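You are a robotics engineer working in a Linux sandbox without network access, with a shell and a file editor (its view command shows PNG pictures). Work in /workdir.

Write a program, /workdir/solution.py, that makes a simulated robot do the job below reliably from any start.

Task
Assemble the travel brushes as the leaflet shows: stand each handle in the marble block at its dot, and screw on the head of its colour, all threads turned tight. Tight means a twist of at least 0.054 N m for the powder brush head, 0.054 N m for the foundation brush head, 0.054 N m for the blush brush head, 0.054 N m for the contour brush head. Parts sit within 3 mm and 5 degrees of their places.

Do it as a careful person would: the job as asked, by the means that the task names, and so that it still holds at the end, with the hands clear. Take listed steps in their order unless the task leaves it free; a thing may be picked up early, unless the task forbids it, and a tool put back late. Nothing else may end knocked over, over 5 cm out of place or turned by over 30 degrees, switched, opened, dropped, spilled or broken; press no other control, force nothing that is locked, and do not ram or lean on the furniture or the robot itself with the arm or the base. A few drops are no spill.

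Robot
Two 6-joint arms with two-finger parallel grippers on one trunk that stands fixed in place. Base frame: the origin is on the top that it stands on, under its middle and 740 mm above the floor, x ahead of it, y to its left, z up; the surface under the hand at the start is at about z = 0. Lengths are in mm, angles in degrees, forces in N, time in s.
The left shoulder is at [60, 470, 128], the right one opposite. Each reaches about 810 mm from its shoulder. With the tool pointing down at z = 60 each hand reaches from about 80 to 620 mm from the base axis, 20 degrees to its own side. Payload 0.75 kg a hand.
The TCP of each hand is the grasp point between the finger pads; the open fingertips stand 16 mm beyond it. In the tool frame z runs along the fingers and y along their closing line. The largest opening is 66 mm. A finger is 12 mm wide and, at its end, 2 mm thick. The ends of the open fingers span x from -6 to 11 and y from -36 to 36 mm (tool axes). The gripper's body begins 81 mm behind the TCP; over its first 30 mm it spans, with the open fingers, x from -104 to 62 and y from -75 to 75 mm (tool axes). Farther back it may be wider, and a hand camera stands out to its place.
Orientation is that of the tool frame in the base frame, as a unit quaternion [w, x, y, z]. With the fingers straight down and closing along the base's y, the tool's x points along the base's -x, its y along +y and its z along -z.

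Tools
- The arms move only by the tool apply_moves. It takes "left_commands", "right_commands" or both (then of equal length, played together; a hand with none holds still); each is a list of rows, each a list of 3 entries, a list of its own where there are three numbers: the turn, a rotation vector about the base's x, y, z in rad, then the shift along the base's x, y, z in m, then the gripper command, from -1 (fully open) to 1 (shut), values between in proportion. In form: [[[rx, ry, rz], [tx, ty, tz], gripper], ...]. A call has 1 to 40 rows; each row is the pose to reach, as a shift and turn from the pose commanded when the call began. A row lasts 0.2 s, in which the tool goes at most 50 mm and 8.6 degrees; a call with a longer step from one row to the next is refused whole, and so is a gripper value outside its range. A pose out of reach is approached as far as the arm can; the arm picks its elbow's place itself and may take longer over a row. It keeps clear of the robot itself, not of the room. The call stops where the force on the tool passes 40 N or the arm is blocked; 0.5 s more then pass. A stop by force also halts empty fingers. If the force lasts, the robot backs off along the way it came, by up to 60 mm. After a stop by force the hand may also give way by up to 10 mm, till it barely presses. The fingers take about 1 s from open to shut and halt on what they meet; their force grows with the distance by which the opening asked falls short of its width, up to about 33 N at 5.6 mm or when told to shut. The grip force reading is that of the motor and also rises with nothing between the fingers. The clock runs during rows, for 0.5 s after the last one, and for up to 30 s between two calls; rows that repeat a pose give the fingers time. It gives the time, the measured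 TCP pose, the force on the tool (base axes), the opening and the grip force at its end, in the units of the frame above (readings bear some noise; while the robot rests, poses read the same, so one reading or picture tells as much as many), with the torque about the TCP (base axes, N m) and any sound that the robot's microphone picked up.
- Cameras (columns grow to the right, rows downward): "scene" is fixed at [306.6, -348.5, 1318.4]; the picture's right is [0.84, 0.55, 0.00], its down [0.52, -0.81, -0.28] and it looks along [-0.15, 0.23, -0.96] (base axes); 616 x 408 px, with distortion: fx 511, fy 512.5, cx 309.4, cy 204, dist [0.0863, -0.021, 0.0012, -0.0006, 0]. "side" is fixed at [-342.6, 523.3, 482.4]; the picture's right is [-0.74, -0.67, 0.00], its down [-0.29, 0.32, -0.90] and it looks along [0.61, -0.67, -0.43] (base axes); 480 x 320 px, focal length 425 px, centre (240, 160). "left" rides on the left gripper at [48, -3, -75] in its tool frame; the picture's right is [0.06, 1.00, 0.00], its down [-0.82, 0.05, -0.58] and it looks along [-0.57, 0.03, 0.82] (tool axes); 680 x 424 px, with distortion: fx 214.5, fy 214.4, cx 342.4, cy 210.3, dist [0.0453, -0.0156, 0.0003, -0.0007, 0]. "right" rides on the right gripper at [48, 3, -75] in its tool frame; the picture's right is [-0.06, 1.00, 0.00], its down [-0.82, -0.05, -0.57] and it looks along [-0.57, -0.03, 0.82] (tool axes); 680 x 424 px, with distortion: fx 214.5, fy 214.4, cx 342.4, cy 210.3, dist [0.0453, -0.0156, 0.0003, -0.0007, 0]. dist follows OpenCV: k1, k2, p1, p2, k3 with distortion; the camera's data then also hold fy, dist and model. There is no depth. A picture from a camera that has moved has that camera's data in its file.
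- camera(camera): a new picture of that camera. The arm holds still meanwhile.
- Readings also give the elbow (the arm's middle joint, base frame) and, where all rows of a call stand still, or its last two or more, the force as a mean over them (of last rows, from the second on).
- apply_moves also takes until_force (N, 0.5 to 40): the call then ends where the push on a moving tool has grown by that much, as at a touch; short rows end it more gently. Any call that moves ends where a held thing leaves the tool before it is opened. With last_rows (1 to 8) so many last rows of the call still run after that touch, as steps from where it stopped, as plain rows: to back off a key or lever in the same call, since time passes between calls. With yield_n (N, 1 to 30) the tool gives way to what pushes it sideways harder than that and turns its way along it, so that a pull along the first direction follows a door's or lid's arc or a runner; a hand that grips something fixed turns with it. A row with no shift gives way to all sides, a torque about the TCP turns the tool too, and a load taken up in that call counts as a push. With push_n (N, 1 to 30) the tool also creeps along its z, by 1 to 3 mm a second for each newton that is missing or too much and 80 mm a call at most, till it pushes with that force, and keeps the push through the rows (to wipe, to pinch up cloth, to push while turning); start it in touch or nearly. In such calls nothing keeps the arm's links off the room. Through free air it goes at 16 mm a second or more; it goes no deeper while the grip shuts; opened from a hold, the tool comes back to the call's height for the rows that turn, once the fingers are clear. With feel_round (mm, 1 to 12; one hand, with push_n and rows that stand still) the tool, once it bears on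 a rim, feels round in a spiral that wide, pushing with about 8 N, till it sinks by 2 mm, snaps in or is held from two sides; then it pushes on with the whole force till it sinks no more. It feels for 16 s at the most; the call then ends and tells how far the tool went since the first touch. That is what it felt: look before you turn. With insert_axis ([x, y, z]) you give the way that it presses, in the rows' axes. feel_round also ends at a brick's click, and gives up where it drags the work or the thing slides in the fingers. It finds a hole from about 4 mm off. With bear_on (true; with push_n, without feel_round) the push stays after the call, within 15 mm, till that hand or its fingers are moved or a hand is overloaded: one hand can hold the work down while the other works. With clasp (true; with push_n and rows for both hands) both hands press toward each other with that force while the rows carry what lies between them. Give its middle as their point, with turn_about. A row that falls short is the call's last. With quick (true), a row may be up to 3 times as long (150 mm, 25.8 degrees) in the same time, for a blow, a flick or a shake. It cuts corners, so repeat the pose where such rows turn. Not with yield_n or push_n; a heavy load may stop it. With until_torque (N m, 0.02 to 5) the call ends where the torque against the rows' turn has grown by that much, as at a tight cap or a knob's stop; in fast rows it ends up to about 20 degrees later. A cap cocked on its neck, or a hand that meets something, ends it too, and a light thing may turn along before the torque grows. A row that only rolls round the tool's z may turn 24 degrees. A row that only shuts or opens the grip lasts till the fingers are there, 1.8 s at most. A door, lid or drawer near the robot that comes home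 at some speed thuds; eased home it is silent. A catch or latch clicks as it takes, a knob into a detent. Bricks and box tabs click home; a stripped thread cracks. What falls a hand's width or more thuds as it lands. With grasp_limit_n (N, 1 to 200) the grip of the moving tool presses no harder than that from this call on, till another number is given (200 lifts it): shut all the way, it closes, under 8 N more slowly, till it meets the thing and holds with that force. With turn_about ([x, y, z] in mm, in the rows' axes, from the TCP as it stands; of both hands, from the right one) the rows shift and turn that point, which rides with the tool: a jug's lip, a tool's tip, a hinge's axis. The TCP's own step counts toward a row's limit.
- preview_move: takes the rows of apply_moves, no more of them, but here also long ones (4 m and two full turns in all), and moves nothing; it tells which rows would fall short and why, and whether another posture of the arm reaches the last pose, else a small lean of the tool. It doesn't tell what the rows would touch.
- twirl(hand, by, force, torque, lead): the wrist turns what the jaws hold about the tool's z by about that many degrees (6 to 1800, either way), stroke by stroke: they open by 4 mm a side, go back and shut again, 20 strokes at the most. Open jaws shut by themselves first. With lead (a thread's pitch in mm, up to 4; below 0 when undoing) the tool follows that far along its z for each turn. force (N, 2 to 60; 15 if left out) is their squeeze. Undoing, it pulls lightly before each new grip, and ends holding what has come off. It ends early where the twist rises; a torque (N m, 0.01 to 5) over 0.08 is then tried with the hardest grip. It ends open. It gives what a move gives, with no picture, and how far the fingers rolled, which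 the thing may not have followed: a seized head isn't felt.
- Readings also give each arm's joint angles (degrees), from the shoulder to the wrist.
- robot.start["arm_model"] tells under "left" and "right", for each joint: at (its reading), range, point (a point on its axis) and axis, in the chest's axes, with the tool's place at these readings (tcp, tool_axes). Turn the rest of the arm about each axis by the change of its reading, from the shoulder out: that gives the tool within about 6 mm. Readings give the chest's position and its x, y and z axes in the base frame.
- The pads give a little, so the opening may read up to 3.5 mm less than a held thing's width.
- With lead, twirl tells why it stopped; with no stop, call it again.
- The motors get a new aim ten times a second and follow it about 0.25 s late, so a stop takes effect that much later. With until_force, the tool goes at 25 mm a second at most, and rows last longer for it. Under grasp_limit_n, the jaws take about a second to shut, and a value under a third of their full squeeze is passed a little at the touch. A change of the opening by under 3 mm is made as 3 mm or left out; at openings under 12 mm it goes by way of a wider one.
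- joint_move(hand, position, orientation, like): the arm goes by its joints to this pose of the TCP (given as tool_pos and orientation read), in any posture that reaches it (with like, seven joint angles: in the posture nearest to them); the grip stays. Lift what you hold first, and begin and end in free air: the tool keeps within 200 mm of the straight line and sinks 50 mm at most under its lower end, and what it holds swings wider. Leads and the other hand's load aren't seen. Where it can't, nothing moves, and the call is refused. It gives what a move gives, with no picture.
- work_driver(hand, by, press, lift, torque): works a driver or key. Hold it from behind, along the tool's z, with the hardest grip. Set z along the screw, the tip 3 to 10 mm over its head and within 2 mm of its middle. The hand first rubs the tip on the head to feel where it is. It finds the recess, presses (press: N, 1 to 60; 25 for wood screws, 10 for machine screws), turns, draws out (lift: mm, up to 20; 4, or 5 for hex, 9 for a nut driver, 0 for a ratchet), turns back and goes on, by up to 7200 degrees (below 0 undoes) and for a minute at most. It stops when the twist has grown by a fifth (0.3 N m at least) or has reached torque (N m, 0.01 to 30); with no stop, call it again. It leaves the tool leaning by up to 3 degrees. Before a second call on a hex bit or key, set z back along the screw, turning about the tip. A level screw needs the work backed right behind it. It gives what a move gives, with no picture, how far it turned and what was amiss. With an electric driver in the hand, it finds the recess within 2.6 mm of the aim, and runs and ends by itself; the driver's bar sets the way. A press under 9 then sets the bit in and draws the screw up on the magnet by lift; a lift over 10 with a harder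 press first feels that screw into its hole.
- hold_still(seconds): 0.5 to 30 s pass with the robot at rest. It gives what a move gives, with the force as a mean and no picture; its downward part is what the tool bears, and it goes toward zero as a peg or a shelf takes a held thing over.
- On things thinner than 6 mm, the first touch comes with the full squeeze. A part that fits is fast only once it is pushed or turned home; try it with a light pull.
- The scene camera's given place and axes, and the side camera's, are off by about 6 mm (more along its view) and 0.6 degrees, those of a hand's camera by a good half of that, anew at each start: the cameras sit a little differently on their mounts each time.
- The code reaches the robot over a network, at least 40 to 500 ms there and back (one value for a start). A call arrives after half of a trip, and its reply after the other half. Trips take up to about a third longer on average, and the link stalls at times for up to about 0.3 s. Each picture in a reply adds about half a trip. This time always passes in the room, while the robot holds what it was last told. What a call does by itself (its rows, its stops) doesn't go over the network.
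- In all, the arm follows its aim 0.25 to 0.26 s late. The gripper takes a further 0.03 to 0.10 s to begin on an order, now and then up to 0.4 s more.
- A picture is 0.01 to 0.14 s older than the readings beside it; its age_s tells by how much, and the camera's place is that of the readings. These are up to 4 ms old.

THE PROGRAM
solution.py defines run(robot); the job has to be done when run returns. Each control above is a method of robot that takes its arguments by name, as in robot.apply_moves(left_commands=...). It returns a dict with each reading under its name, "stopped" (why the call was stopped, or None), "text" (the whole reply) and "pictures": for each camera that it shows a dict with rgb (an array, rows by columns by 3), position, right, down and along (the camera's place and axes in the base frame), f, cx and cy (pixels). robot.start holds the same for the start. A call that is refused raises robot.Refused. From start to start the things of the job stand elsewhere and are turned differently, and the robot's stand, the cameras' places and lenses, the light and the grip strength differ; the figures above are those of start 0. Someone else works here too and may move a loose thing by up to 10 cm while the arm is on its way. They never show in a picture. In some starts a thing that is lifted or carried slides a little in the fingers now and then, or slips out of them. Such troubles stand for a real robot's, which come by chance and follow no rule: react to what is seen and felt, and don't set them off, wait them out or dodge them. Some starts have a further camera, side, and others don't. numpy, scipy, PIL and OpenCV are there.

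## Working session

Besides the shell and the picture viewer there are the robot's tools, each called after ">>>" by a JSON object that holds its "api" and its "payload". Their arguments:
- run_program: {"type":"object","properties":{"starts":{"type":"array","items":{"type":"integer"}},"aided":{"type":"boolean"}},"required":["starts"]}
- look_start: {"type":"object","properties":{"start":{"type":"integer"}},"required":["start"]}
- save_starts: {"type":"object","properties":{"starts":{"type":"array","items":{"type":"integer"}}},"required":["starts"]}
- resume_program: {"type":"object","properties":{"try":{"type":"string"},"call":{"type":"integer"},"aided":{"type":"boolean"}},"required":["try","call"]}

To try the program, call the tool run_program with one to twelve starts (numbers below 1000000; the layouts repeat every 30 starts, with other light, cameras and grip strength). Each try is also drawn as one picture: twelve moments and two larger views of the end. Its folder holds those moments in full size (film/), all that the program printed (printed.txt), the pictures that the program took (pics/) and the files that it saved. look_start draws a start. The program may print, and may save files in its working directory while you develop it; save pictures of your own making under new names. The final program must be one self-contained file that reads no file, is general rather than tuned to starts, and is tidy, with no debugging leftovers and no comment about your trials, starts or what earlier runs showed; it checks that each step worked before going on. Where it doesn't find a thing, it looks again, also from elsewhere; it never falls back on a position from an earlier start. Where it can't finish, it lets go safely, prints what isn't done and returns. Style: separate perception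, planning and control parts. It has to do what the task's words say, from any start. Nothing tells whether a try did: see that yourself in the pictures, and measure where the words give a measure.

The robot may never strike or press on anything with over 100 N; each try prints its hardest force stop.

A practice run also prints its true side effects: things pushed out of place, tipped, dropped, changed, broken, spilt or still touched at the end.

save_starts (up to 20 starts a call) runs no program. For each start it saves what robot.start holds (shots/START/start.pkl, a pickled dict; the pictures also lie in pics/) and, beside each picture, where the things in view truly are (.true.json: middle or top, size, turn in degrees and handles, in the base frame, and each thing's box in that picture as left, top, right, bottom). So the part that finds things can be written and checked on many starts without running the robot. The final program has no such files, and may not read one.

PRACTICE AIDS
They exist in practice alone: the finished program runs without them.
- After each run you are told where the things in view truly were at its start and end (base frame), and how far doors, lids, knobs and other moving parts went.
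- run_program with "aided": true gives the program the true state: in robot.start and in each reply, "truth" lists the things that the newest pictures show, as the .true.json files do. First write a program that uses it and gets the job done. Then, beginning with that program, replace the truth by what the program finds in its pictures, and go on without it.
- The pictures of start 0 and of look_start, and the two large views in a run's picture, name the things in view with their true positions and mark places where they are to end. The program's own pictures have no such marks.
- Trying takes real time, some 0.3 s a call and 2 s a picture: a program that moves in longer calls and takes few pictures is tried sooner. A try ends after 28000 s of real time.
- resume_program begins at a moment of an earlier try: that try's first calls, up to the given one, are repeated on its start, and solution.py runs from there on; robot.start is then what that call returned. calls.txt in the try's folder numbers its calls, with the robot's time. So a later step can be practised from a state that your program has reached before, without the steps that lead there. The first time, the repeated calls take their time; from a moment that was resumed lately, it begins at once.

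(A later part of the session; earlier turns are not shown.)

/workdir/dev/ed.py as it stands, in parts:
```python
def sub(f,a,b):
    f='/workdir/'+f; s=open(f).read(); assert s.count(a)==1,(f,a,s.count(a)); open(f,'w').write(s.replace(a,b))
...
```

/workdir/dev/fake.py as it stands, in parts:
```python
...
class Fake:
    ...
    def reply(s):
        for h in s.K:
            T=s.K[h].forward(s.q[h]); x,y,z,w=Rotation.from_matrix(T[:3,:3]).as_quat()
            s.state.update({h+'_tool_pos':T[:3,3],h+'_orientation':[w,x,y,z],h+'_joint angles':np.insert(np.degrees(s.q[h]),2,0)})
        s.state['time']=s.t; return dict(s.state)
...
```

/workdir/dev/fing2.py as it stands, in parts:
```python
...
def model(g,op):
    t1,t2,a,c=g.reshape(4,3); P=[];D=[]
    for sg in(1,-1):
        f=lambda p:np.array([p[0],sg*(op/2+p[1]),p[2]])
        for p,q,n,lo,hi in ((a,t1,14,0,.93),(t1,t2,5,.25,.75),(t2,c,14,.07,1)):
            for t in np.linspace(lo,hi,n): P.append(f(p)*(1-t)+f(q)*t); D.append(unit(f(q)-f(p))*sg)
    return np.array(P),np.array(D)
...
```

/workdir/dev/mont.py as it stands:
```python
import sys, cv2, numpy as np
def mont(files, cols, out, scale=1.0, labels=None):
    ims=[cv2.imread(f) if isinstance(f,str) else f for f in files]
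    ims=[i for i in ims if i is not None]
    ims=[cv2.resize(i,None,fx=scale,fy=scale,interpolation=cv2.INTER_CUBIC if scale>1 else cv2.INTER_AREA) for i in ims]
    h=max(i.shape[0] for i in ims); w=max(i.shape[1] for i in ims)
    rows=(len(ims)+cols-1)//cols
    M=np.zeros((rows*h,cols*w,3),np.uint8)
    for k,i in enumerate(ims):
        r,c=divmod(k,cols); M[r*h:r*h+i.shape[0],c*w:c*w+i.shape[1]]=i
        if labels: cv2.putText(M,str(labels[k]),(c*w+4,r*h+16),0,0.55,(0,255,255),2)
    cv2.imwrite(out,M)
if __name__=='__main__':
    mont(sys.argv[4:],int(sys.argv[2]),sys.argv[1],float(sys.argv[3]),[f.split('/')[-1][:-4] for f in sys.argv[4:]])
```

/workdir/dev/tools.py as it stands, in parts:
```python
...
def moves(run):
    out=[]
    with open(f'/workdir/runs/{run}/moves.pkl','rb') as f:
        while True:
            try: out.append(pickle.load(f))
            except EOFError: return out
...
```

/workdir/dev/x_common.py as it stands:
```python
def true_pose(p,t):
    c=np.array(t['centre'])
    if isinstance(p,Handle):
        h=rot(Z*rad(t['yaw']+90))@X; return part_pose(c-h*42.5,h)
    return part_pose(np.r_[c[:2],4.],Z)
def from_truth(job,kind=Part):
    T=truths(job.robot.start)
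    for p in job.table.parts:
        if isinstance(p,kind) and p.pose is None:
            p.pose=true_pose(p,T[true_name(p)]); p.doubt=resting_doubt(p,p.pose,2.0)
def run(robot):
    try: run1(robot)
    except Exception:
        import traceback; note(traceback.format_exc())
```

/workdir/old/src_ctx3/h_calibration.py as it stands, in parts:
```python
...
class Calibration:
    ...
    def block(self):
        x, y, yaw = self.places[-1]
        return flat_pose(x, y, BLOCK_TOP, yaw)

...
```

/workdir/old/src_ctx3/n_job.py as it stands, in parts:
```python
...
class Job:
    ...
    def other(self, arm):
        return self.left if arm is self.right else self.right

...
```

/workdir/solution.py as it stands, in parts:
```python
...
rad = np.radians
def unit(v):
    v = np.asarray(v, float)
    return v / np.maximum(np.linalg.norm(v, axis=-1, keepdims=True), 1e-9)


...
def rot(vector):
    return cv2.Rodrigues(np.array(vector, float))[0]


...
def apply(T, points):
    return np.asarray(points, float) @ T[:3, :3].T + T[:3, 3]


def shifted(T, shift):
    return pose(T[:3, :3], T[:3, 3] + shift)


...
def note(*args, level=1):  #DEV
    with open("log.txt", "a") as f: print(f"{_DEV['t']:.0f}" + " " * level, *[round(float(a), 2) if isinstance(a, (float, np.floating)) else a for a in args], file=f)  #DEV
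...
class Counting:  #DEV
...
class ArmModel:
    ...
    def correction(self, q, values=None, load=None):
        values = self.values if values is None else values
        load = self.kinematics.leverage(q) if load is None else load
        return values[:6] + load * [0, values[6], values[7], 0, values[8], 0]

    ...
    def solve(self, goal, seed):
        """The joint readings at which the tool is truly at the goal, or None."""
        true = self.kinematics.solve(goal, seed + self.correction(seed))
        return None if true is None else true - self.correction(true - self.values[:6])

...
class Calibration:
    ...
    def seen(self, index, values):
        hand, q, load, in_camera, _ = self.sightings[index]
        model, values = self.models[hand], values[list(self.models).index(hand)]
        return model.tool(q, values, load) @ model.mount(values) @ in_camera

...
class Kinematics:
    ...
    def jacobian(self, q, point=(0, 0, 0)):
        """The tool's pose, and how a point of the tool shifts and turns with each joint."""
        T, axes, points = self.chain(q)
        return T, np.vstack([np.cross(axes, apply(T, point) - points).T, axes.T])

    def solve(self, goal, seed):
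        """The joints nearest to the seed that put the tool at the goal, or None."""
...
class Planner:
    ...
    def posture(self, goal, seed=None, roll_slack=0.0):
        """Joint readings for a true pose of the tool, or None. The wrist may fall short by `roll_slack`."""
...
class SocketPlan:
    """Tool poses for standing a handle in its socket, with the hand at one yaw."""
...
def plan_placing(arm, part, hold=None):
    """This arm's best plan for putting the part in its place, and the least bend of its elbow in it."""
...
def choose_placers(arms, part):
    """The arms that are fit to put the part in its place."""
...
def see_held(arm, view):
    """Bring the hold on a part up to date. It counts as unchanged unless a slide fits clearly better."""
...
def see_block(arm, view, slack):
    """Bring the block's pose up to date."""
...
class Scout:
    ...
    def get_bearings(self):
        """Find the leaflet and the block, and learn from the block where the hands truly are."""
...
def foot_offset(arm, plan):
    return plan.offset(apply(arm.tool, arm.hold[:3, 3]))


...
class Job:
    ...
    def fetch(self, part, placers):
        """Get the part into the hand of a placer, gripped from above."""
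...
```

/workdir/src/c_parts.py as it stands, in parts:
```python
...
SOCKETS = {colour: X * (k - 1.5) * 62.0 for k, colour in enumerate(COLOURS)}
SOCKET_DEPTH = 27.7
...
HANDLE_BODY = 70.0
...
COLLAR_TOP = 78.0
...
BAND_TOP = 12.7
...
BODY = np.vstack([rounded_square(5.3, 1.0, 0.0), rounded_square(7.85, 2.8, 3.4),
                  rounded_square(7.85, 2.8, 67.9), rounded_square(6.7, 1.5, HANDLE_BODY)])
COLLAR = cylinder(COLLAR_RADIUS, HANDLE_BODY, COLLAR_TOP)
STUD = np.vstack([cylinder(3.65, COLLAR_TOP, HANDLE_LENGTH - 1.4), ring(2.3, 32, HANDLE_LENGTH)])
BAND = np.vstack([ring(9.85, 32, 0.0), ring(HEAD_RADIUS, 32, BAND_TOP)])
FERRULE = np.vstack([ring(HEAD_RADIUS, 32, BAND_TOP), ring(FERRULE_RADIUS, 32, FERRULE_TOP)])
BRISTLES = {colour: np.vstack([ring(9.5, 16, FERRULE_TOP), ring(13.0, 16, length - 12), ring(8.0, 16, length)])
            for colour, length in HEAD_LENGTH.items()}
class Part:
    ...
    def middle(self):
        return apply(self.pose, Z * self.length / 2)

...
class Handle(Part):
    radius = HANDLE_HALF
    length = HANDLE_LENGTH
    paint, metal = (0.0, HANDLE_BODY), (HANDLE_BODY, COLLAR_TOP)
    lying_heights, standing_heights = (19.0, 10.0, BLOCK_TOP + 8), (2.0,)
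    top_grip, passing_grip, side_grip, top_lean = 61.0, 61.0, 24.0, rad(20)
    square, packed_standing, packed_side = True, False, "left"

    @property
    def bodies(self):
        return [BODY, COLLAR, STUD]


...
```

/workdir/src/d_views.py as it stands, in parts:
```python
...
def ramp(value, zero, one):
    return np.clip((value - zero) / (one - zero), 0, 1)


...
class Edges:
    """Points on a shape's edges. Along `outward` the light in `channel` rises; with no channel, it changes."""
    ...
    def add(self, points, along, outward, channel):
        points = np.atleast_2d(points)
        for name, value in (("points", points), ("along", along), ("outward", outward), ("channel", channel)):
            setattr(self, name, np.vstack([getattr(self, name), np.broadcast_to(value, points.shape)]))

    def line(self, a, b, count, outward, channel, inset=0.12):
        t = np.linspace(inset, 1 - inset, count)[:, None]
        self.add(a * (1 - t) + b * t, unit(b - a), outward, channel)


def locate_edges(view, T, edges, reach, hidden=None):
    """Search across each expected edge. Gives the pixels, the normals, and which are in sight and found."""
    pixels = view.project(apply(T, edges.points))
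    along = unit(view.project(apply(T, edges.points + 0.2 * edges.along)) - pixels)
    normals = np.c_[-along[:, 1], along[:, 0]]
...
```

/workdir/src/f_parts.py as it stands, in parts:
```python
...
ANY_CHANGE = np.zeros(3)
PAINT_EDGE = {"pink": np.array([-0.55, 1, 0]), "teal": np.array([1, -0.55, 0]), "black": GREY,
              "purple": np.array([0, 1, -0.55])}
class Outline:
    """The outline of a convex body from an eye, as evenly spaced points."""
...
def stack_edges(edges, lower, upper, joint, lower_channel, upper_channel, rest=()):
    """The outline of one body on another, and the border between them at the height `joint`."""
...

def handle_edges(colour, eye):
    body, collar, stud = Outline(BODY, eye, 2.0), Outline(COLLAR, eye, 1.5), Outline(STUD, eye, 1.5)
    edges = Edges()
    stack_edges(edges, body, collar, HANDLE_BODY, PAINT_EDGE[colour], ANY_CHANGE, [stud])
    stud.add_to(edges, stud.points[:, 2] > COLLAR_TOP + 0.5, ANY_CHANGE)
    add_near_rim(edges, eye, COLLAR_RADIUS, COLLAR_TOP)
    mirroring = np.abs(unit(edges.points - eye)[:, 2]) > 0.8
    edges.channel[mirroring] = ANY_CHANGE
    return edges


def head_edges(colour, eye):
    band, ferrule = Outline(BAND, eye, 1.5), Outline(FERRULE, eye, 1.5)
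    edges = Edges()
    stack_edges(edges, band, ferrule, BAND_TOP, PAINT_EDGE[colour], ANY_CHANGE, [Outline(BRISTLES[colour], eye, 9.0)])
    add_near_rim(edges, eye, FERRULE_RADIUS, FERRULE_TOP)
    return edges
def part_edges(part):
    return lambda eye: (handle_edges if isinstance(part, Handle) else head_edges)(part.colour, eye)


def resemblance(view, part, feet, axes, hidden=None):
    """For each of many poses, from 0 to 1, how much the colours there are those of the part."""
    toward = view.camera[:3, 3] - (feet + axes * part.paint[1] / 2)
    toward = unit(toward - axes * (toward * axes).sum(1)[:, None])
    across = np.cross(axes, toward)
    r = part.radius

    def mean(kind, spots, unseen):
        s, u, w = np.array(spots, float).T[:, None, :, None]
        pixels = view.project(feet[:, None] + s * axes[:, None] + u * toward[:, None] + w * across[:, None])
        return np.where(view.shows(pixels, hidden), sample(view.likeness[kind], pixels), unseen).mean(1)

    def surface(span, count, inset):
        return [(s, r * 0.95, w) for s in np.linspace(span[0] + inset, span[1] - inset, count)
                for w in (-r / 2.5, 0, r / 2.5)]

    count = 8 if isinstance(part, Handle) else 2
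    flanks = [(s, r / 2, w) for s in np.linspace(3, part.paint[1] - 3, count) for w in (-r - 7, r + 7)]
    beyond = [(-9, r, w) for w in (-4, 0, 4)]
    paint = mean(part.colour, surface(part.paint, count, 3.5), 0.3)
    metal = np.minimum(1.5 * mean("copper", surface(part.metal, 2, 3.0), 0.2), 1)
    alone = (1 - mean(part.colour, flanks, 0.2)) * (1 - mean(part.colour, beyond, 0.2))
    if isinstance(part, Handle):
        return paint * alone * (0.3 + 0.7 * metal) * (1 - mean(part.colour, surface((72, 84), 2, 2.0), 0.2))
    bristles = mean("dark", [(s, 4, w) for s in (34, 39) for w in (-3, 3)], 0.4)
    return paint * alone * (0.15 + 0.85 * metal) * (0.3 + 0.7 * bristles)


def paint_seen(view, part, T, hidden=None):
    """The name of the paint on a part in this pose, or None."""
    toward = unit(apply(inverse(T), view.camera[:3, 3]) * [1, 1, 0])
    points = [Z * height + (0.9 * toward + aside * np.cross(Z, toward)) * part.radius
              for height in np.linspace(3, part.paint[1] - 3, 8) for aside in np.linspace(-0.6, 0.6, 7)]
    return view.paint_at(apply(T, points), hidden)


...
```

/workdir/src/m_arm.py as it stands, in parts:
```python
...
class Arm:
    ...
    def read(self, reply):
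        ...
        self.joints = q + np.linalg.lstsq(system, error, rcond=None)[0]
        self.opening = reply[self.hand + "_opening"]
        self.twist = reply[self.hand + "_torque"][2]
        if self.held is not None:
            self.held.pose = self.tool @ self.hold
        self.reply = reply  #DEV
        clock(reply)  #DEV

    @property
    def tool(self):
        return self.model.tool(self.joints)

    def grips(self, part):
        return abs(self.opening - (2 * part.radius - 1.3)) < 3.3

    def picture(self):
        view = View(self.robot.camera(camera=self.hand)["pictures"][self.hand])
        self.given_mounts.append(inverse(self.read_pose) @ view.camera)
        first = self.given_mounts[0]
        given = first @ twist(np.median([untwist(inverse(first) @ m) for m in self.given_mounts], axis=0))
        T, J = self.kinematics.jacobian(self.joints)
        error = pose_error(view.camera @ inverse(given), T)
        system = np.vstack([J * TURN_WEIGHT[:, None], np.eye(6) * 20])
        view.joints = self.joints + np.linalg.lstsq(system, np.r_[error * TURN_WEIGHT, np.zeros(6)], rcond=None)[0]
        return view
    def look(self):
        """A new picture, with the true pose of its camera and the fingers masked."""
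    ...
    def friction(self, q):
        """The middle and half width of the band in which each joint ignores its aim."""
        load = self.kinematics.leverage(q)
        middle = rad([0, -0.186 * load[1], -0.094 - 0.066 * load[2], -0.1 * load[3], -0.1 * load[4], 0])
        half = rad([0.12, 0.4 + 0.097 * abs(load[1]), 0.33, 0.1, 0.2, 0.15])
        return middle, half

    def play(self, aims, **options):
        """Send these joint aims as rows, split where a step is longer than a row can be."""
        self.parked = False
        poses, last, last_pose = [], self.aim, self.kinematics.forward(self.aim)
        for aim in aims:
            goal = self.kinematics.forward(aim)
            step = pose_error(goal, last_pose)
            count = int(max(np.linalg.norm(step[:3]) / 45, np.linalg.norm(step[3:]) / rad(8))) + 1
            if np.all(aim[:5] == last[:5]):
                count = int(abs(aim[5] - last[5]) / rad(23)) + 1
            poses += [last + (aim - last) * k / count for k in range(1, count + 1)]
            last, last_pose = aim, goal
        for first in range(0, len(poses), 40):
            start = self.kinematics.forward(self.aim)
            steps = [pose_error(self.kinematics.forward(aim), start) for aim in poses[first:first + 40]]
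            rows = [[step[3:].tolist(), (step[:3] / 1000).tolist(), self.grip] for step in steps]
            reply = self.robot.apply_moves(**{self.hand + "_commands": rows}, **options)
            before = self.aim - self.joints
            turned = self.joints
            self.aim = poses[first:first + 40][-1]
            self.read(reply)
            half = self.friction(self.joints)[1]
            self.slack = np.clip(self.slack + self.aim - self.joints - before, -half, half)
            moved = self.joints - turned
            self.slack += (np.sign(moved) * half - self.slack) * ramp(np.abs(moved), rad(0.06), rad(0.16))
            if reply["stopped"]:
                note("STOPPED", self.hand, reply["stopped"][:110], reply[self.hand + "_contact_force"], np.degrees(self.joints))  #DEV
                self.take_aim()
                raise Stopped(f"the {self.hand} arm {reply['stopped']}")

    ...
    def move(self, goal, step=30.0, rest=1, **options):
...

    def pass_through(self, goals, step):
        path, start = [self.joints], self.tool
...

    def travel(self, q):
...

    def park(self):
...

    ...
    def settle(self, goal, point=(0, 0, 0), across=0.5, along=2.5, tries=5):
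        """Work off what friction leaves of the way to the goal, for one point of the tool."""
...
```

```bash
cd /workdir && awk '$1>=644 && $1<=703' runs/023_start21/log.txt | grep -v "twist\|sway\|TRUE" | sed 's/np.float64//g; s/the //; s/\.0,/,/g; s/the commanded pose.*//' | cut -c1-140; python3 - <<'E'
import sys; sys.path.insert(0,'/workdir/dev')
from tools import *
for m in moves('023_start21'):
    if 644<=m['t']<=700: print(round(m['t']),m['kind'],m['count'],'want',np.degrees(m['path'][-1]-m['before'])[:5],'got',np.degrees(m['reached']-m['before'])[:5],'aim-q',np.degrees(m['aim']-m['reached'])[:5])
E
```

```text
644   view 76 right [236.17  45.54 112.81] 18.3
644  block (57, 0.73, array([-0.15,  0.22, -0.25,  0.25, -0.05,  0.08]), array([231.22, -49.14,  35.61]))
644  CAUGHT? mine True true True 82.0
654   nudge right  [ 1.43 -1.43 -3.89] [ 0.55  0.2   2.97 -0.26 -0.13  0.43]
655   nudge right  [0.55 0.2  2.97] [-1.84  0.34  4.17 -0.36 -0.89 -0.  ]
656   nudge right  [-1.84  0.34  4.17] [ -0.03  -1.36 -12.76   0.57   1.27  -0.01]
662  STOPPED right stopped in row 7 (right hand): torque grew by the amount asked; 
663  stroke [-160.    -71.12   88.88] 0.01 [ 0.34 -0.35 10.1 ] 16.9
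666   nudge right  [  0.03  -0.29 -11.34] [ 1.14  0.01 -2.67  0.4   0.03  0.04]
667   nudge right  [ 1.14  0.01 -2.67] [ 0.53 -1.64  0.12 -0.21  0.15 -0.01]
668   nudge right w [ 0.53 -1.64  0.12] [-0.86 -1.09  0.38 -0.36 -0.15  0.02]
686  resisting [0.   0.01 0.02]
690   nudge right  [ 1.12 -2.95  5.15] [ 0.73  0.18 -2.24 -0.1   0.31  0.61]
691   nudge right  [ 0.73  0.18 -2.24] [-0.05 -0.74 -0.7   0.24  0.12 -0.17]
702  stroke [-160.    159.57  408.45] 0.03 [ 0.06  0.37 24.26] 18.8
647 follow 2 want [ 0.13 -0.62  1.69 -0.03 -1.18] got [ 0.03 -0.15  0.97 -0.06 -0.91] aim-q [ 0.2  -3.27  0.64 -0.01 -0.44]
650 follow 1 want [ 0.15  0.24  0.05 -0.26  0.18] got [ 0.04  0.03  0.63 -0.43 -0.19] aim-q [ 0.21 -0.4  -0.7   0.08  0.53]
654 settle 1 want [ 0.07 -0.16 -0.46  0.07 -0.03] got [ 0.03 -0.51 -0.38  0.29  0.04] aim-q [ 0.24 -2.53 -1.34 -0.02  0.09]
655 settle 1 want [ 0.04  0.36 -0.09 -0.22 -0.08] got [-0.01 -0.12 -0.02 -0.14 -0.62] aim-q [ 0.3   0.13 -1.41 -0.27  0.42]
656 settle 1 want [ 0.05  0.48 -0.07 -0.08  0.55] got [-0.03  1.83 -0.09 -0.23  0.6 ] aim-q [ 0.38  0.03 -1.39 -0.11  0.71]
666 settle 1 want [-0.06 -1.35  0.27  0.15 -0.24] got [-0.   -0.8  -0.2   0.3   0.07] aim-q [-0.15 -3.36  0.55  0.07 -0.72]
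667 settle 1 want [-0.06 -0.51  0.41 -0.14 -0.28] got [ 0.   -1.19  1.63 -0.05 -1.06] aim-q [-0.22 -2.68 -0.1  -0.19  0.04]
668 wrist 1 want [ 0.    0.    0.   -0.27 -0.41] got [-0.03 -0.02 -0.02 -0.34 -0.03] aim-q [-0.19 -2.66 -0.08 -0.13 -0.35]
690 settle 1 want [ 0.02  0.9  -0.64  0.63  0.02] got [-0.    1.   -0.41  0.81 -0.05] aim-q [ 0.04 -0.44 -0.53  0.02  0.04]
691 settle 1 want [ 0.03 -0.1  -0.25 -0.18  0.07] got [ 0.02  0.04 -0.37 -0.37  0.24] aim-q [ 0.06 -2.77 -0.4   0.04 -0.13]
```

```bash
cd /workdir && python3 - <<'E'
import sys; sys.path.insert(0,'/workdir/dev')
from tools import *
M=[(r,m) for r in ('023_start21','023_start20','023_start3','018_start20','018_start9') for m in moves(r)]
for j in range(5):
    rows=[]
    for r,m in M:
        if m['kind'] in('settle','wrist') or m['count']==1:
            load=m['load']; middle=np.array([0,-0.186*load[1],-0.094-0.066*load[2],-0.1*load[3],-0.1*load[4],0]); half=np.array([0.12,0.4+0.097*abs(load[1]),0.33,0.1,0.2,0.15])
            mv=np.degrees(m['reached']-m['before'])[j]; s=np.degrees(m['aim']-m['reached'])[j]-middle[j]; want=np.degrees(m['path'][-1]-m['before'])[j]
            rows.append((mv,s,half[j],want,np.degrees(m['reached'][2])))
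    R=np.array(rows)
    for name,sel in(('up',R[:,0]>.2),('down',R[:,0]<-.2)):
        e=R[sel,1]-np.sign(R[sel,0])*R[sel,2]; print('j',j+1,name,sel.sum(),'edge err pct',np.percentile(e,[2,16,50,84,98]),'half',R[sel,2].mean().round(2))
    sel=np.abs(R[:,3])>.02; e=(R[sel,0]-R[sel,3])*np.sign(R[sel,3]); print('   overshoot pct',np.percentile(e,[1,5,16,50,84,95,99,100]))
E
```

```text
j 1 up 14 edge err pct [-0.3  -0.15 -0.03  0.15  0.23] half 0.12
j 1 down 26 edge err pct [-0.28 -0.17 -0.07  0.14  0.43] half 0.12
   overshoot pct [-0.38 -0.25 -0.19 -0.07  0.07  0.2   0.29  0.34]
j 2 up 32 edge err pct [-0.37 -0.15  0.01  0.24  0.44] half 0.97
j 2 down 27 edge err pct [-0.36 -0.2   0.03  0.15  0.37] half 1.09
   overshoot pct [-0.68 -0.54 -0.35 -0.16  0.03  0.36  0.83  1.35]
j 3 up 69 edge err pct [-0.62 -0.16  0.04  0.29  0.52] half 0.33
j 3 down 19 edge err pct [-0.68 -0.44 -0.09  0.19  0.81] half 0.33
   overshoot pct [-0.64 -0.52 -0.37 -0.09  0.2   0.61  0.79  1.21]
j 4 up 76 edge err pct [-0.3  -0.15  0.05  0.33  0.48] half 0.1
j 4 down 41 edge err pct [-0.29 -0.1   0.06  0.22  0.31] half 0.1
   overshoot pct [-0.48 -0.39 -0.26 -0.08  0.17  0.31  0.42  0.52]
j 5 up 48 edge err pct [-0.41 -0.18 -0.05  0.14  0.33] half 0.2
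j 5 down 90 edge err pct [-0.49 -0.28 -0.03  0.21  0.57] half 0.2
   overshoot pct [-0.57 -0.48 -0.33 -0.11  0.22  0.39  0.61  0.78]
```

```bash
cd /workdir && cat dev/ed.py && python3 - <<'E'
import sys; sys.path.insert(0,'dev')
from ed import *
sub('src/m_arm.py','''        half = self.friction(self.joints)[1]
        take_up = (np.sign(change) * half - self.slack) * ramp(np.abs(change), rad(0.02), rad(0.08))
''','''        middle, half = self.friction(self.joints)
        lead = self.aim - self.joints - middle
        slack = np.clip(np.clip(self.slack, lead - rad(0.3), lead + rad(0.3)), -half, half)
        take_up = (np.sign(change) * half - slack) * ramp(np.abs(change), rad(0.02), rad(0.08))
''')
sub('src/c_parts.py','''    paint, metal = (0.0, HANDLE_BODY), (HANDLE_BODY, COLLAR_TOP)
''','''    metal = (HANDLE_BODY, COLLAR_TOP)
''')
sub('src/c_parts.py','''    @property
    def bodies(self):
        return [BODY, COLLAR, STUD]
''','''    @property
    def paint(self):
        """From where to where along the handle its paint can be seen."""
        return SOCKET_DEPTH if self.in_place else 0.0, HANDLE_BODY

    @property
    def bodies(self):
        return [np.maximum(BODY, (-np.inf, -np.inf, self.paint[0])), COLLAR, STUD]
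''')
sub('src/f_parts.py','''def handle_edges(colour, eye):
    body, collar, stud = Outline(BODY, eye, 2.0), Outline(COLLAR, eye, 1.5), Outline(STUD, eye, 1.5)
    edges = Edges()
    stack_edges(edges, body, collar, HANDLE_BODY, PAINT_EDGE[colour], ANY_CHANGE, [stud])
''','''def handle_edges(handle, eye):
    body, collar, stud = Outline(BODY, eye, 2.0), Outline(COLLAR, eye, 1.5), Outline(STUD, eye, 1.5)
    edges = Edges()
    stack_edges(edges, body, collar, HANDLE_BODY, PAINT_EDGE[handle.colour], ANY_CHANGE, [stud])
''')
sub('src/f_parts.py','''    edges.channel[mirroring] = ANY_CHANGE
    return edges


def head_edges(colour, eye):
    band, ferrule = Outline(BAND, eye, 1.5), Outline(FERRULE, eye, 1.5)
    edges = Edges()
    stack_edges(edges, band, ferrule, BAND_TOP, PAINT_EDGE[colour], ANY_CHANGE, [Outline(BRISTLES[colour], eye, 9.0)])
''','''    edges.channel[mirroring] = ANY_CHANGE
    return edges.only(edges.points[:, 2] >= handle.paint[0])


def head_edges(head, eye):
    band, ferrule, bristles = Outline(BAND, eye, 1.5), Outline(FERRULE, eye, 1.5), Outline(head.bodies[2], eye, 9.0)
    edges = Edges()
    stack_edges(edges, band, ferrule, BAND_TOP, PAINT_EDGE[head.colour], ANY_CHANGE, [bristles])
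''')
sub('src/f_parts.py','''else head_edges)(part.colour, eye)''','''else head_edges)(part, eye)''')
sub('src/f_parts.py','''for s in np.linspace(3, part.paint[1] - 3, count) for w in (-r - 7, r + 7)]
    beyond = [(-9, r, w) for w in (-4, 0, 4)]
''','''for s in np.linspace(part.paint[0] + 3, part.paint[1] - 3, count) for w in (-r - 7, r + 7)]
    beyond = [(-9, r, w) for w in (-4, 0, 4)]
''')
sub('src/f_parts.py','''    alone = (1 - mean(part.colour, flanks, 0.2)) * (1 - mean(part.colour, beyond, 0.2))
''','''    alone = (1 - mean(part.colour, flanks, 0.2)) * (1 if part.in_place else 1 - mean(part.colour, beyond, 0.2))
''')
sub('src/f_parts.py','''              for height in np.linspace(3, part.paint[1] - 3, 8) for aside in np.linspace(-0.6, 0.6, 7)]''','''              for height in np.linspace(part.paint[0] + 3, part.paint[1] - 3, 8) for aside in np.linspace(-0.6, 0.6, 7)]''')
sub('src/d_views.py','''        self.add(a * (1 - t) + b * t, unit(b - a), outward, channel)
''','''        self.add(a * (1 - t) + b * t, unit(b - a), outward, channel)

    def only(self, chosen):
        edges = Edges()
        edges.add(self.points[chosen], self.along[chosen], self.outward[chosen], self.channel[chosen])
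        return edges
''')
E
cat > dev/exp10.py <<'E'
def F(arm,plan): return np.r_[foot_offset(arm,plan)*np.r_[np.round(arm.table.block[:3,:3].T@rot(Z*plan.yaw)@[1,plan.way,0])[:2],1],arm.reply[arm.hand+'_contact_force'][2]].round(1)
def trial(arm,plan,kind):
    hold=arm.hold; tilt=plan.TILT; log=[]
    arm.move(plan.tool(hold,7,-2,tilt),step=6)
    arm.settle(plan.tool(hold,7,-2,tilt),hold[:3,3],across=1.0,along=3.0,tries=3)
    arm.move(plan.tool(hold,-0.5 if kind!='C' else 0.5,-2,tilt),step=3); log.append(F(arm,plan)); h=log[-1][2]
    if kind=='A':
        arm.pass_through([plan.tool(hold,*s) for s in((-1.5,0,tilt),(-2,2,tilt))],step=1.5); log.append(F(arm,plan))
    elif kind=='B':
        arm.move(plan.tool(hold,h-0.5,2,tilt),step=1.5); log.append(F(arm,plan))
    else:
        goal=plan.tool(hold,h,2,tilt); T,J=arm.kinematics.jacobian(arm.joints+arm.model.correction(arm.joints),hold[:3,3])
        want=np.r_[(apply(goal,hold[:3,3])-apply(arm.tool,hold[:3,3]))[:2],0]
        change=np.r_[0,0,0,np.linalg.solve(J[[0,1,5],3:],want)]; half=arm.friction(arm.joints)[1]
        up=(np.sign(change)*half-arm.slack)*(change!=0)*.85
        arm.play([arm.aim+up+change*k/3 for k in(1,2,3,3)]); log.append(F(arm,plan))
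    arm.pass_through([plan.tool(hold,*s) for s in((-3.5,2,tilt),(-7,0.5,0.6*tilt))],step=1.5); log.append(F(arm,plan))
    note('TRIAL',kind,round(np.degrees(tilt)),plan.handle.colour,round(np.degrees(arm.joints[2])),*log,'OK' if log[-1][2]<-3 else 'FAIL')
    arm.move(plan.tool(hold,-2,0,tilt),step=3)
def run1(robot):
    job=Job(Counting(robot)); job.scout.get_bearings(); T=job.table; h=T.handles['teal']
    arm=job.fetch(h,choose_placers(job.arms,h)); arm.other.park(); real=dict(SOCKETS)
    for colour in('teal','pink','black','purple'):
        first=True
        for kind,tilt in(('A',9),('B',14),('C',14),('B',9),('A',14),('C',14),('B',14)):
            SocketPlan.TILT=t=rad(tilt); SocketPlan.EXTREMES=((35,-2,t),(0,2,t),(-SOCKET_DEPTH,0,0))
            fake=Handle(colour); plan,bend=plan_placing(arm,fake,arm.hold)
            if plan is None or bend<rad(38): break
            if first:
                arm.travel(arm.planner.posture(plan.tool(arm.hold,*plan.EXTREMES[0]))); v=arm.look(); see_held(arm,v); see_block(arm,v,7.0); first=False; yaw,way=plan.yaw,plan.way
            plan.yaw,plan.way=yaw,way
            arm.move(plan.tool(arm.hold,14,-2,t),step=8); note('lift',F(arm,plan)); v=arm.look(); see_held(arm,v); see_block(arm,v,1.5)
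            trial(arm,plan,kind)
        if not first: arm.move(plan0:=shifted(arm.tool,Z*40),step=8)
E
cat dev/x_common.py dev/exp10.py > dev/x.py; python3 dev/build.py dev/x.py && python3 -c "import ast;ast.parse(open('solution.py').read())"
```

```text
def sub(f,a,b):
    f='/workdir/'+f; s=open(f).read(); assert s.count(a)==1,(f,a,s.count(a)); open(f,'w').write(s.replace(a,b))
def between(f,a,b,new):
    f='/workdir/'+f; s=open(f).read(); i=s.index(a); j=s.index(b,i) if b else len(s); open(f,'w').write(s[:i]+new+s[j:])
```

>>> {"api": "run_program", "payload": {"starts": [3,20,7,28], "aided": true}}

```text
start 3: the program ran to its end; ended at 400 s after 248 calls; force stops 0; side effects: br teal is still touched; picture: runs/024_start3/film.png
truly, at the start (base frame, mm): marble block middle [206.0, 140.0, 18.0], turned -179.0 degrees; pink brush handle middle [215.0, 282.0, 19.0], turned -84.0 degrees; teal brush handle middle [206.0, 372.0, 19.0], turned -84.0 degrees; black brush handle middle [220.0, 238.0, 19.0], turned -84.0 degrees; purple brush handle middle [211.0, 327.0, 19.0], turned -84.0 degrees; powder brush head middle [293.0, -266.0, 33.0], turned -81.0 degrees; foundation brush head middle [211.0, -198.0, 30.0], turned -81.0 degrees; blush brush head middle [280.0, -187.0, 29.0], turned -81.0 degrees; contour brush head middle [224.0, -277.0, 26.0], turned -81.0 degrees; leaflet middle [531.0, -35.0, 133.0], turned -88.0 degrees; handle tray middle [214.0, 305.0, 6.0], turned -84.0 degrees; brush head tray middle [252.0, -232.0, 6.0], turned -81.0 degrees; lilac pyjama shorts middle [289.0, 574.0, 34.0], its own corners (two of the hem, then the upper outer ends) [[279.0, 528.0, 1.0], [408.0, 537.0, 1.0], [407.0, 642.0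, 5.0], [259.0, 667.0, 2.0]], the middle of its top edge [365.0, 594.0, 1.0], 18% lying open
truly, at the end (base frame, mm): marble block middle [204.0, 147.0, 18.0], turned -175.0 degrees; pink brush handle middle [215.0, 282.0, 19.0], turned -84.0 degrees; teal brush handle middle [168.0, 134.0, 89.0], turned -177.0 degrees; black brush handle middle [220.0, 238.0, 19.0], turned -84.0 degrees; purple brush handle middle [211.0, 327.0, 19.0], turned -84.0 degrees; powder brush head middle [293.0, -266.0, 33.0], turned -81.0 degrees; foundation brush head middle [211.0, -198.0, 30.0], turned -81.0 degrees; blush brush head middle [280.0, -187.0, 29.0], turned -81.0 degrees; contour brush head middle [224.0, -277.0, 26.0], turned -81.0 degrees; handle tray middle [214.0, 305.0, 6.0], turned -84.0 degrees; brush head tray middle [252.0, -232.0, 6.0], turned -81.0 degrees; leaflet middle [531.0, -35.0, 133.0], turned -88.0 degrees

start 20: the program ran to its end; ended at 445 s after 316 calls; force stops 0; side effects: br teal is still touched; picture: runs/024_start20/film.png
truly, at the start (base frame, mm): marble block middle [209.0, -31.0, 18.0], turned 16.0 degrees; pink brush handle middle [197.0, 183.0, 19.0], turned -121.0 degrees; teal brush handle middle [243.0, 260.0, 19.0], turned -121.0 degrees; black brush handle middle [173.0, 144.0, 19.0], turned -121.0 degrees; purple brush handle middle [220.0, 221.0, 19.0], turned -121.0 degrees; powder brush head middle [291.0, -310.0, 33.0], turned -83.0 degrees; foundation brush head middle [211.0, -240.0, 30.0], turned -83.0 degrees; blush brush head middle [280.0, -231.0, 29.0], turned -83.0 degrees; contour brush head middle [221.0, -319.0, 26.0], turned -83.0 degrees; handle tray middle [210.0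, 201.0, 6.0], turned -121.0 degrees; leaflet middle [476.0, -81.0, 133.0], turned -98.0 degrees; brush head tray middle [251.0, -275.0, 6.0], turned -83.0 degrees; lilac pyjama shorts middle [289.0, 474.0, 34.0], its own corners (two of the hem, then the upper outer ends) [[279.0, 428.0, 1.0], [408.0, 437.0, 1.0], [407.0, 541.0, 5.0], [259.0, 567.0, 2.0]], the middle of its top edge [365.0, 494.0, 1.0], 18% lying open
truly, at the end (base frame, mm): marble block middle [209.0, -31.0, 18.0], turned 16.0 degrees; pink brush handle middle [197.0, 183.0, 19.0], turned -121.0 degrees; teal brush handle middle [285.0, 1.0, 109.0], turned -160.0 degrees; black brush handle middle [173.0, 144.0, 19.0], turned -121.0 degrees; purple brush handle middle [220.0, 221.0, 19.0], turned -121.0 degrees; powder brush head middle [291.0, -310.0, 33.0], turned -83.0 degrees; foundation brush head middle [211.0, -240.0, 30.0], turned -83.0 degrees; blush brush head middle [280.0, -231.0, 29.0], turned -83.0 degrees; contour brush head middle [221.0, -319.0, 26.0], turned -83.0 degrees; leaflet middle [476.0, -81.0, 133.0], turned -98.0 degrees; lilac pyjama shorts middle [289.0, 474.0, 34.0], its own corners (two of the hem, then the upper outer ends) [[279.0, 428.0, 1.0], [408.0, 437.0, 1.0], [407.0, 541.0, 5.0], [259.0, 567.0, 2.0]], the middle of its top edge [365.0, 494.0, 1.0], 18% lying open; handle tray middle [210.0, 201.0, 6.0], turned -121.0 degrees; brush head tray middle [251.0, -275.0, 6.0], turned -83.0 degrees

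start 7: the program ran to its end; ended at 452 s after 289 calls; force stops 0; side effects: br teal is still touched; picture: runs/024_start7/film.png
truly, at the start (base frame, mm): marble block middle [227.0, -28.0, 18.0], turned -174.0 degrees; pink brush handle middle [209.0, 185.0, 19.0], turned -86.0 degrees; teal brush handle middle [203.0, 275.0, 19.0], turned -86.0 degrees; black brush handle middle [212.0, 140.0, 19.0], turned -86.0 degrees; purple brush handle middle [206.0, 230.0, 19.0], turned -86.0 degrees; powder brush head middle [296.0, -328.0, 33.0], turned -94.0 degrees; foundation brush head middle [232.0, -244.0, 30.0], turned -94.0 degrees; blush brush head middle [301.0, -248.0, 29.0], turned -94.0 degrees; contour brush head middle [226.0, -324.0, 26.0], turned -94.0 degrees; leaflet middle [504.0, -28.0, 133.0], turned -101.0 degrees; brush head tray middle [264.0, -286.0, 6.0], turned -94.0 degrees; handle tray middle [209.0, 207.0, 6.0], turned -86.0 degrees; lilac pyjama shorts middle [289.0, 474.0, 34.0], its own corners (two of the hem, then the upper outer ends) [[279.0, 428.0, 1.0], [408.0, 437.0, 1.0], [407.0, 541.0, 5.0], [259.0, 567.0, 2.0]], the middle of its top edge [365.0, 494.0, 1.0], 18% lying open
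truly, at the end (base frame, mm): marble block middle [225.0, -41.0, 18.0], turned -179.0 degrees; pink brush handle middle [209.0, 185.0, 19.0], turned -86.0 degrees; teal brush handle middle [122.0, -32.0, 112.0], turned -178.0 degrees; black brush handle middle [212.0, 140.0, 19.0], turned -86.0 degrees; purple brush handle middle [206.0, 230.0, 19.0], turned -86.0 degrees; powder brush head middle [296.0, -328.0, 33.0], turned -94.0 degrees; foundation brush head middle [232.0, -244.0, 30.0], turned -94.0 degrees; blush brush head middle [301.0, -248.0, 29.0], turned -94.0 degrees; contour brush head middle [226.0, -324.0, 26.0], turned -94.0 degrees; lilac pyjama shorts middle [289.0, 474.0, 34.0], its own corners (two of the hem, then the upper outer ends) [[279.0, 428.0, 1.0], [408.0, 437.0, 1.0], [407.0, 541.0, 5.0], [259.0, 567.0, 2.0]], the middle of its top edge [365.0, 494.0, 1.0], 18% lying open; handle tray middle [209.0, 207.0, 6.0], turned -86.0 degrees; brush head tray middle [264.0, -286.0, 6.0], turned -94.0 degrees; leaflet middle [504.0, -28.0, 133.0], turned -101.0 degrees

start 28: the program ran to its end; ended at 317 s after 195 calls; force stops 0; side effects: br teal is still touched; picture: runs/024_start28/film.png
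truly, at the start (base frame, mm): marble block middle [205.0, 106.0, 18.0], turned 4.0 degrees; pink brush handle middle [235.0, 294.0, 19.0], turned -88.0 degrees; teal brush handle middle [232.0, 384.0, 19.0], turned -88.0 degrees; black brush handle middle [237.0, 249.0, 19.0], turned -88.0 degrees; purple brush handle middle [233.0, 339.0, 19.0], turned -88.0 degrees; powder brush head middle [295.0, -245.0, 33.0], turned -85.0 degrees; foundation brush head middle [218.0, -171.0, 30.0], turned -85.0 degrees; blush brush head middle [288.0, -165.0, 29.0], turned -85.0 degrees; contour brush head middle [225.0, -251.0, 26.0], turned -85.0 degrees; handle tray middle [236.0, 317.0, 6.0], turned -88.0 degrees; brush head tray middle [257.0, -208.0, 6.0], turned -85.0 degrees; leaflet middle [549.0, 83.0, 133.0], turned -92.0 degrees; lilac pyjama shorts middle [289.0, 574.0, 34.0], its own corners (two of the hem, then the upper outer ends) [[279.0, 528.0, 1.0], [408.0, 537.0, 1.0], [407.0, 641.0, 5.0], [259.0, 667.0, 2.0]], the middle of its top edge [365.0, 594.0, 1.0], 18% lying open
truly, at the end (base frame, mm): marble block middle [205.0, 106.0, 18.0], turned 4.0 degrees; pink brush handle middle [235.0, 294.0, 19.0], turned -88.0 degrees; teal brush handle middle [241.0, 112.0, 113.0], turned 4.0 degrees; black brush handle middle [237.0, 249.0, 19.0], turned -88.0 degrees; purple brush handle middle [233.0, 339.0, 19.0], turned -88.0 degrees; powder brush head middle [295.0, -245.0, 33.0], turned -85.0 degrees; foundation brush head middle [218.0, -171.0, 30.0], turned -85.0 degrees; blush brush head middle [288.0, -165.0, 29.0], turned -85.0 degrees; contour brush head middle [225.0, -251.0, 26.0], turned -85.0 degrees; handle tray middle [236.0, 317.0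, 6.0], turned -88.0 degrees; brush head tray middle [257.0, -208.0, 6.0], turned -85.0 degrees; leaflet middle [549.0, 83.0, 133.0], turned -92.0 degrees
```

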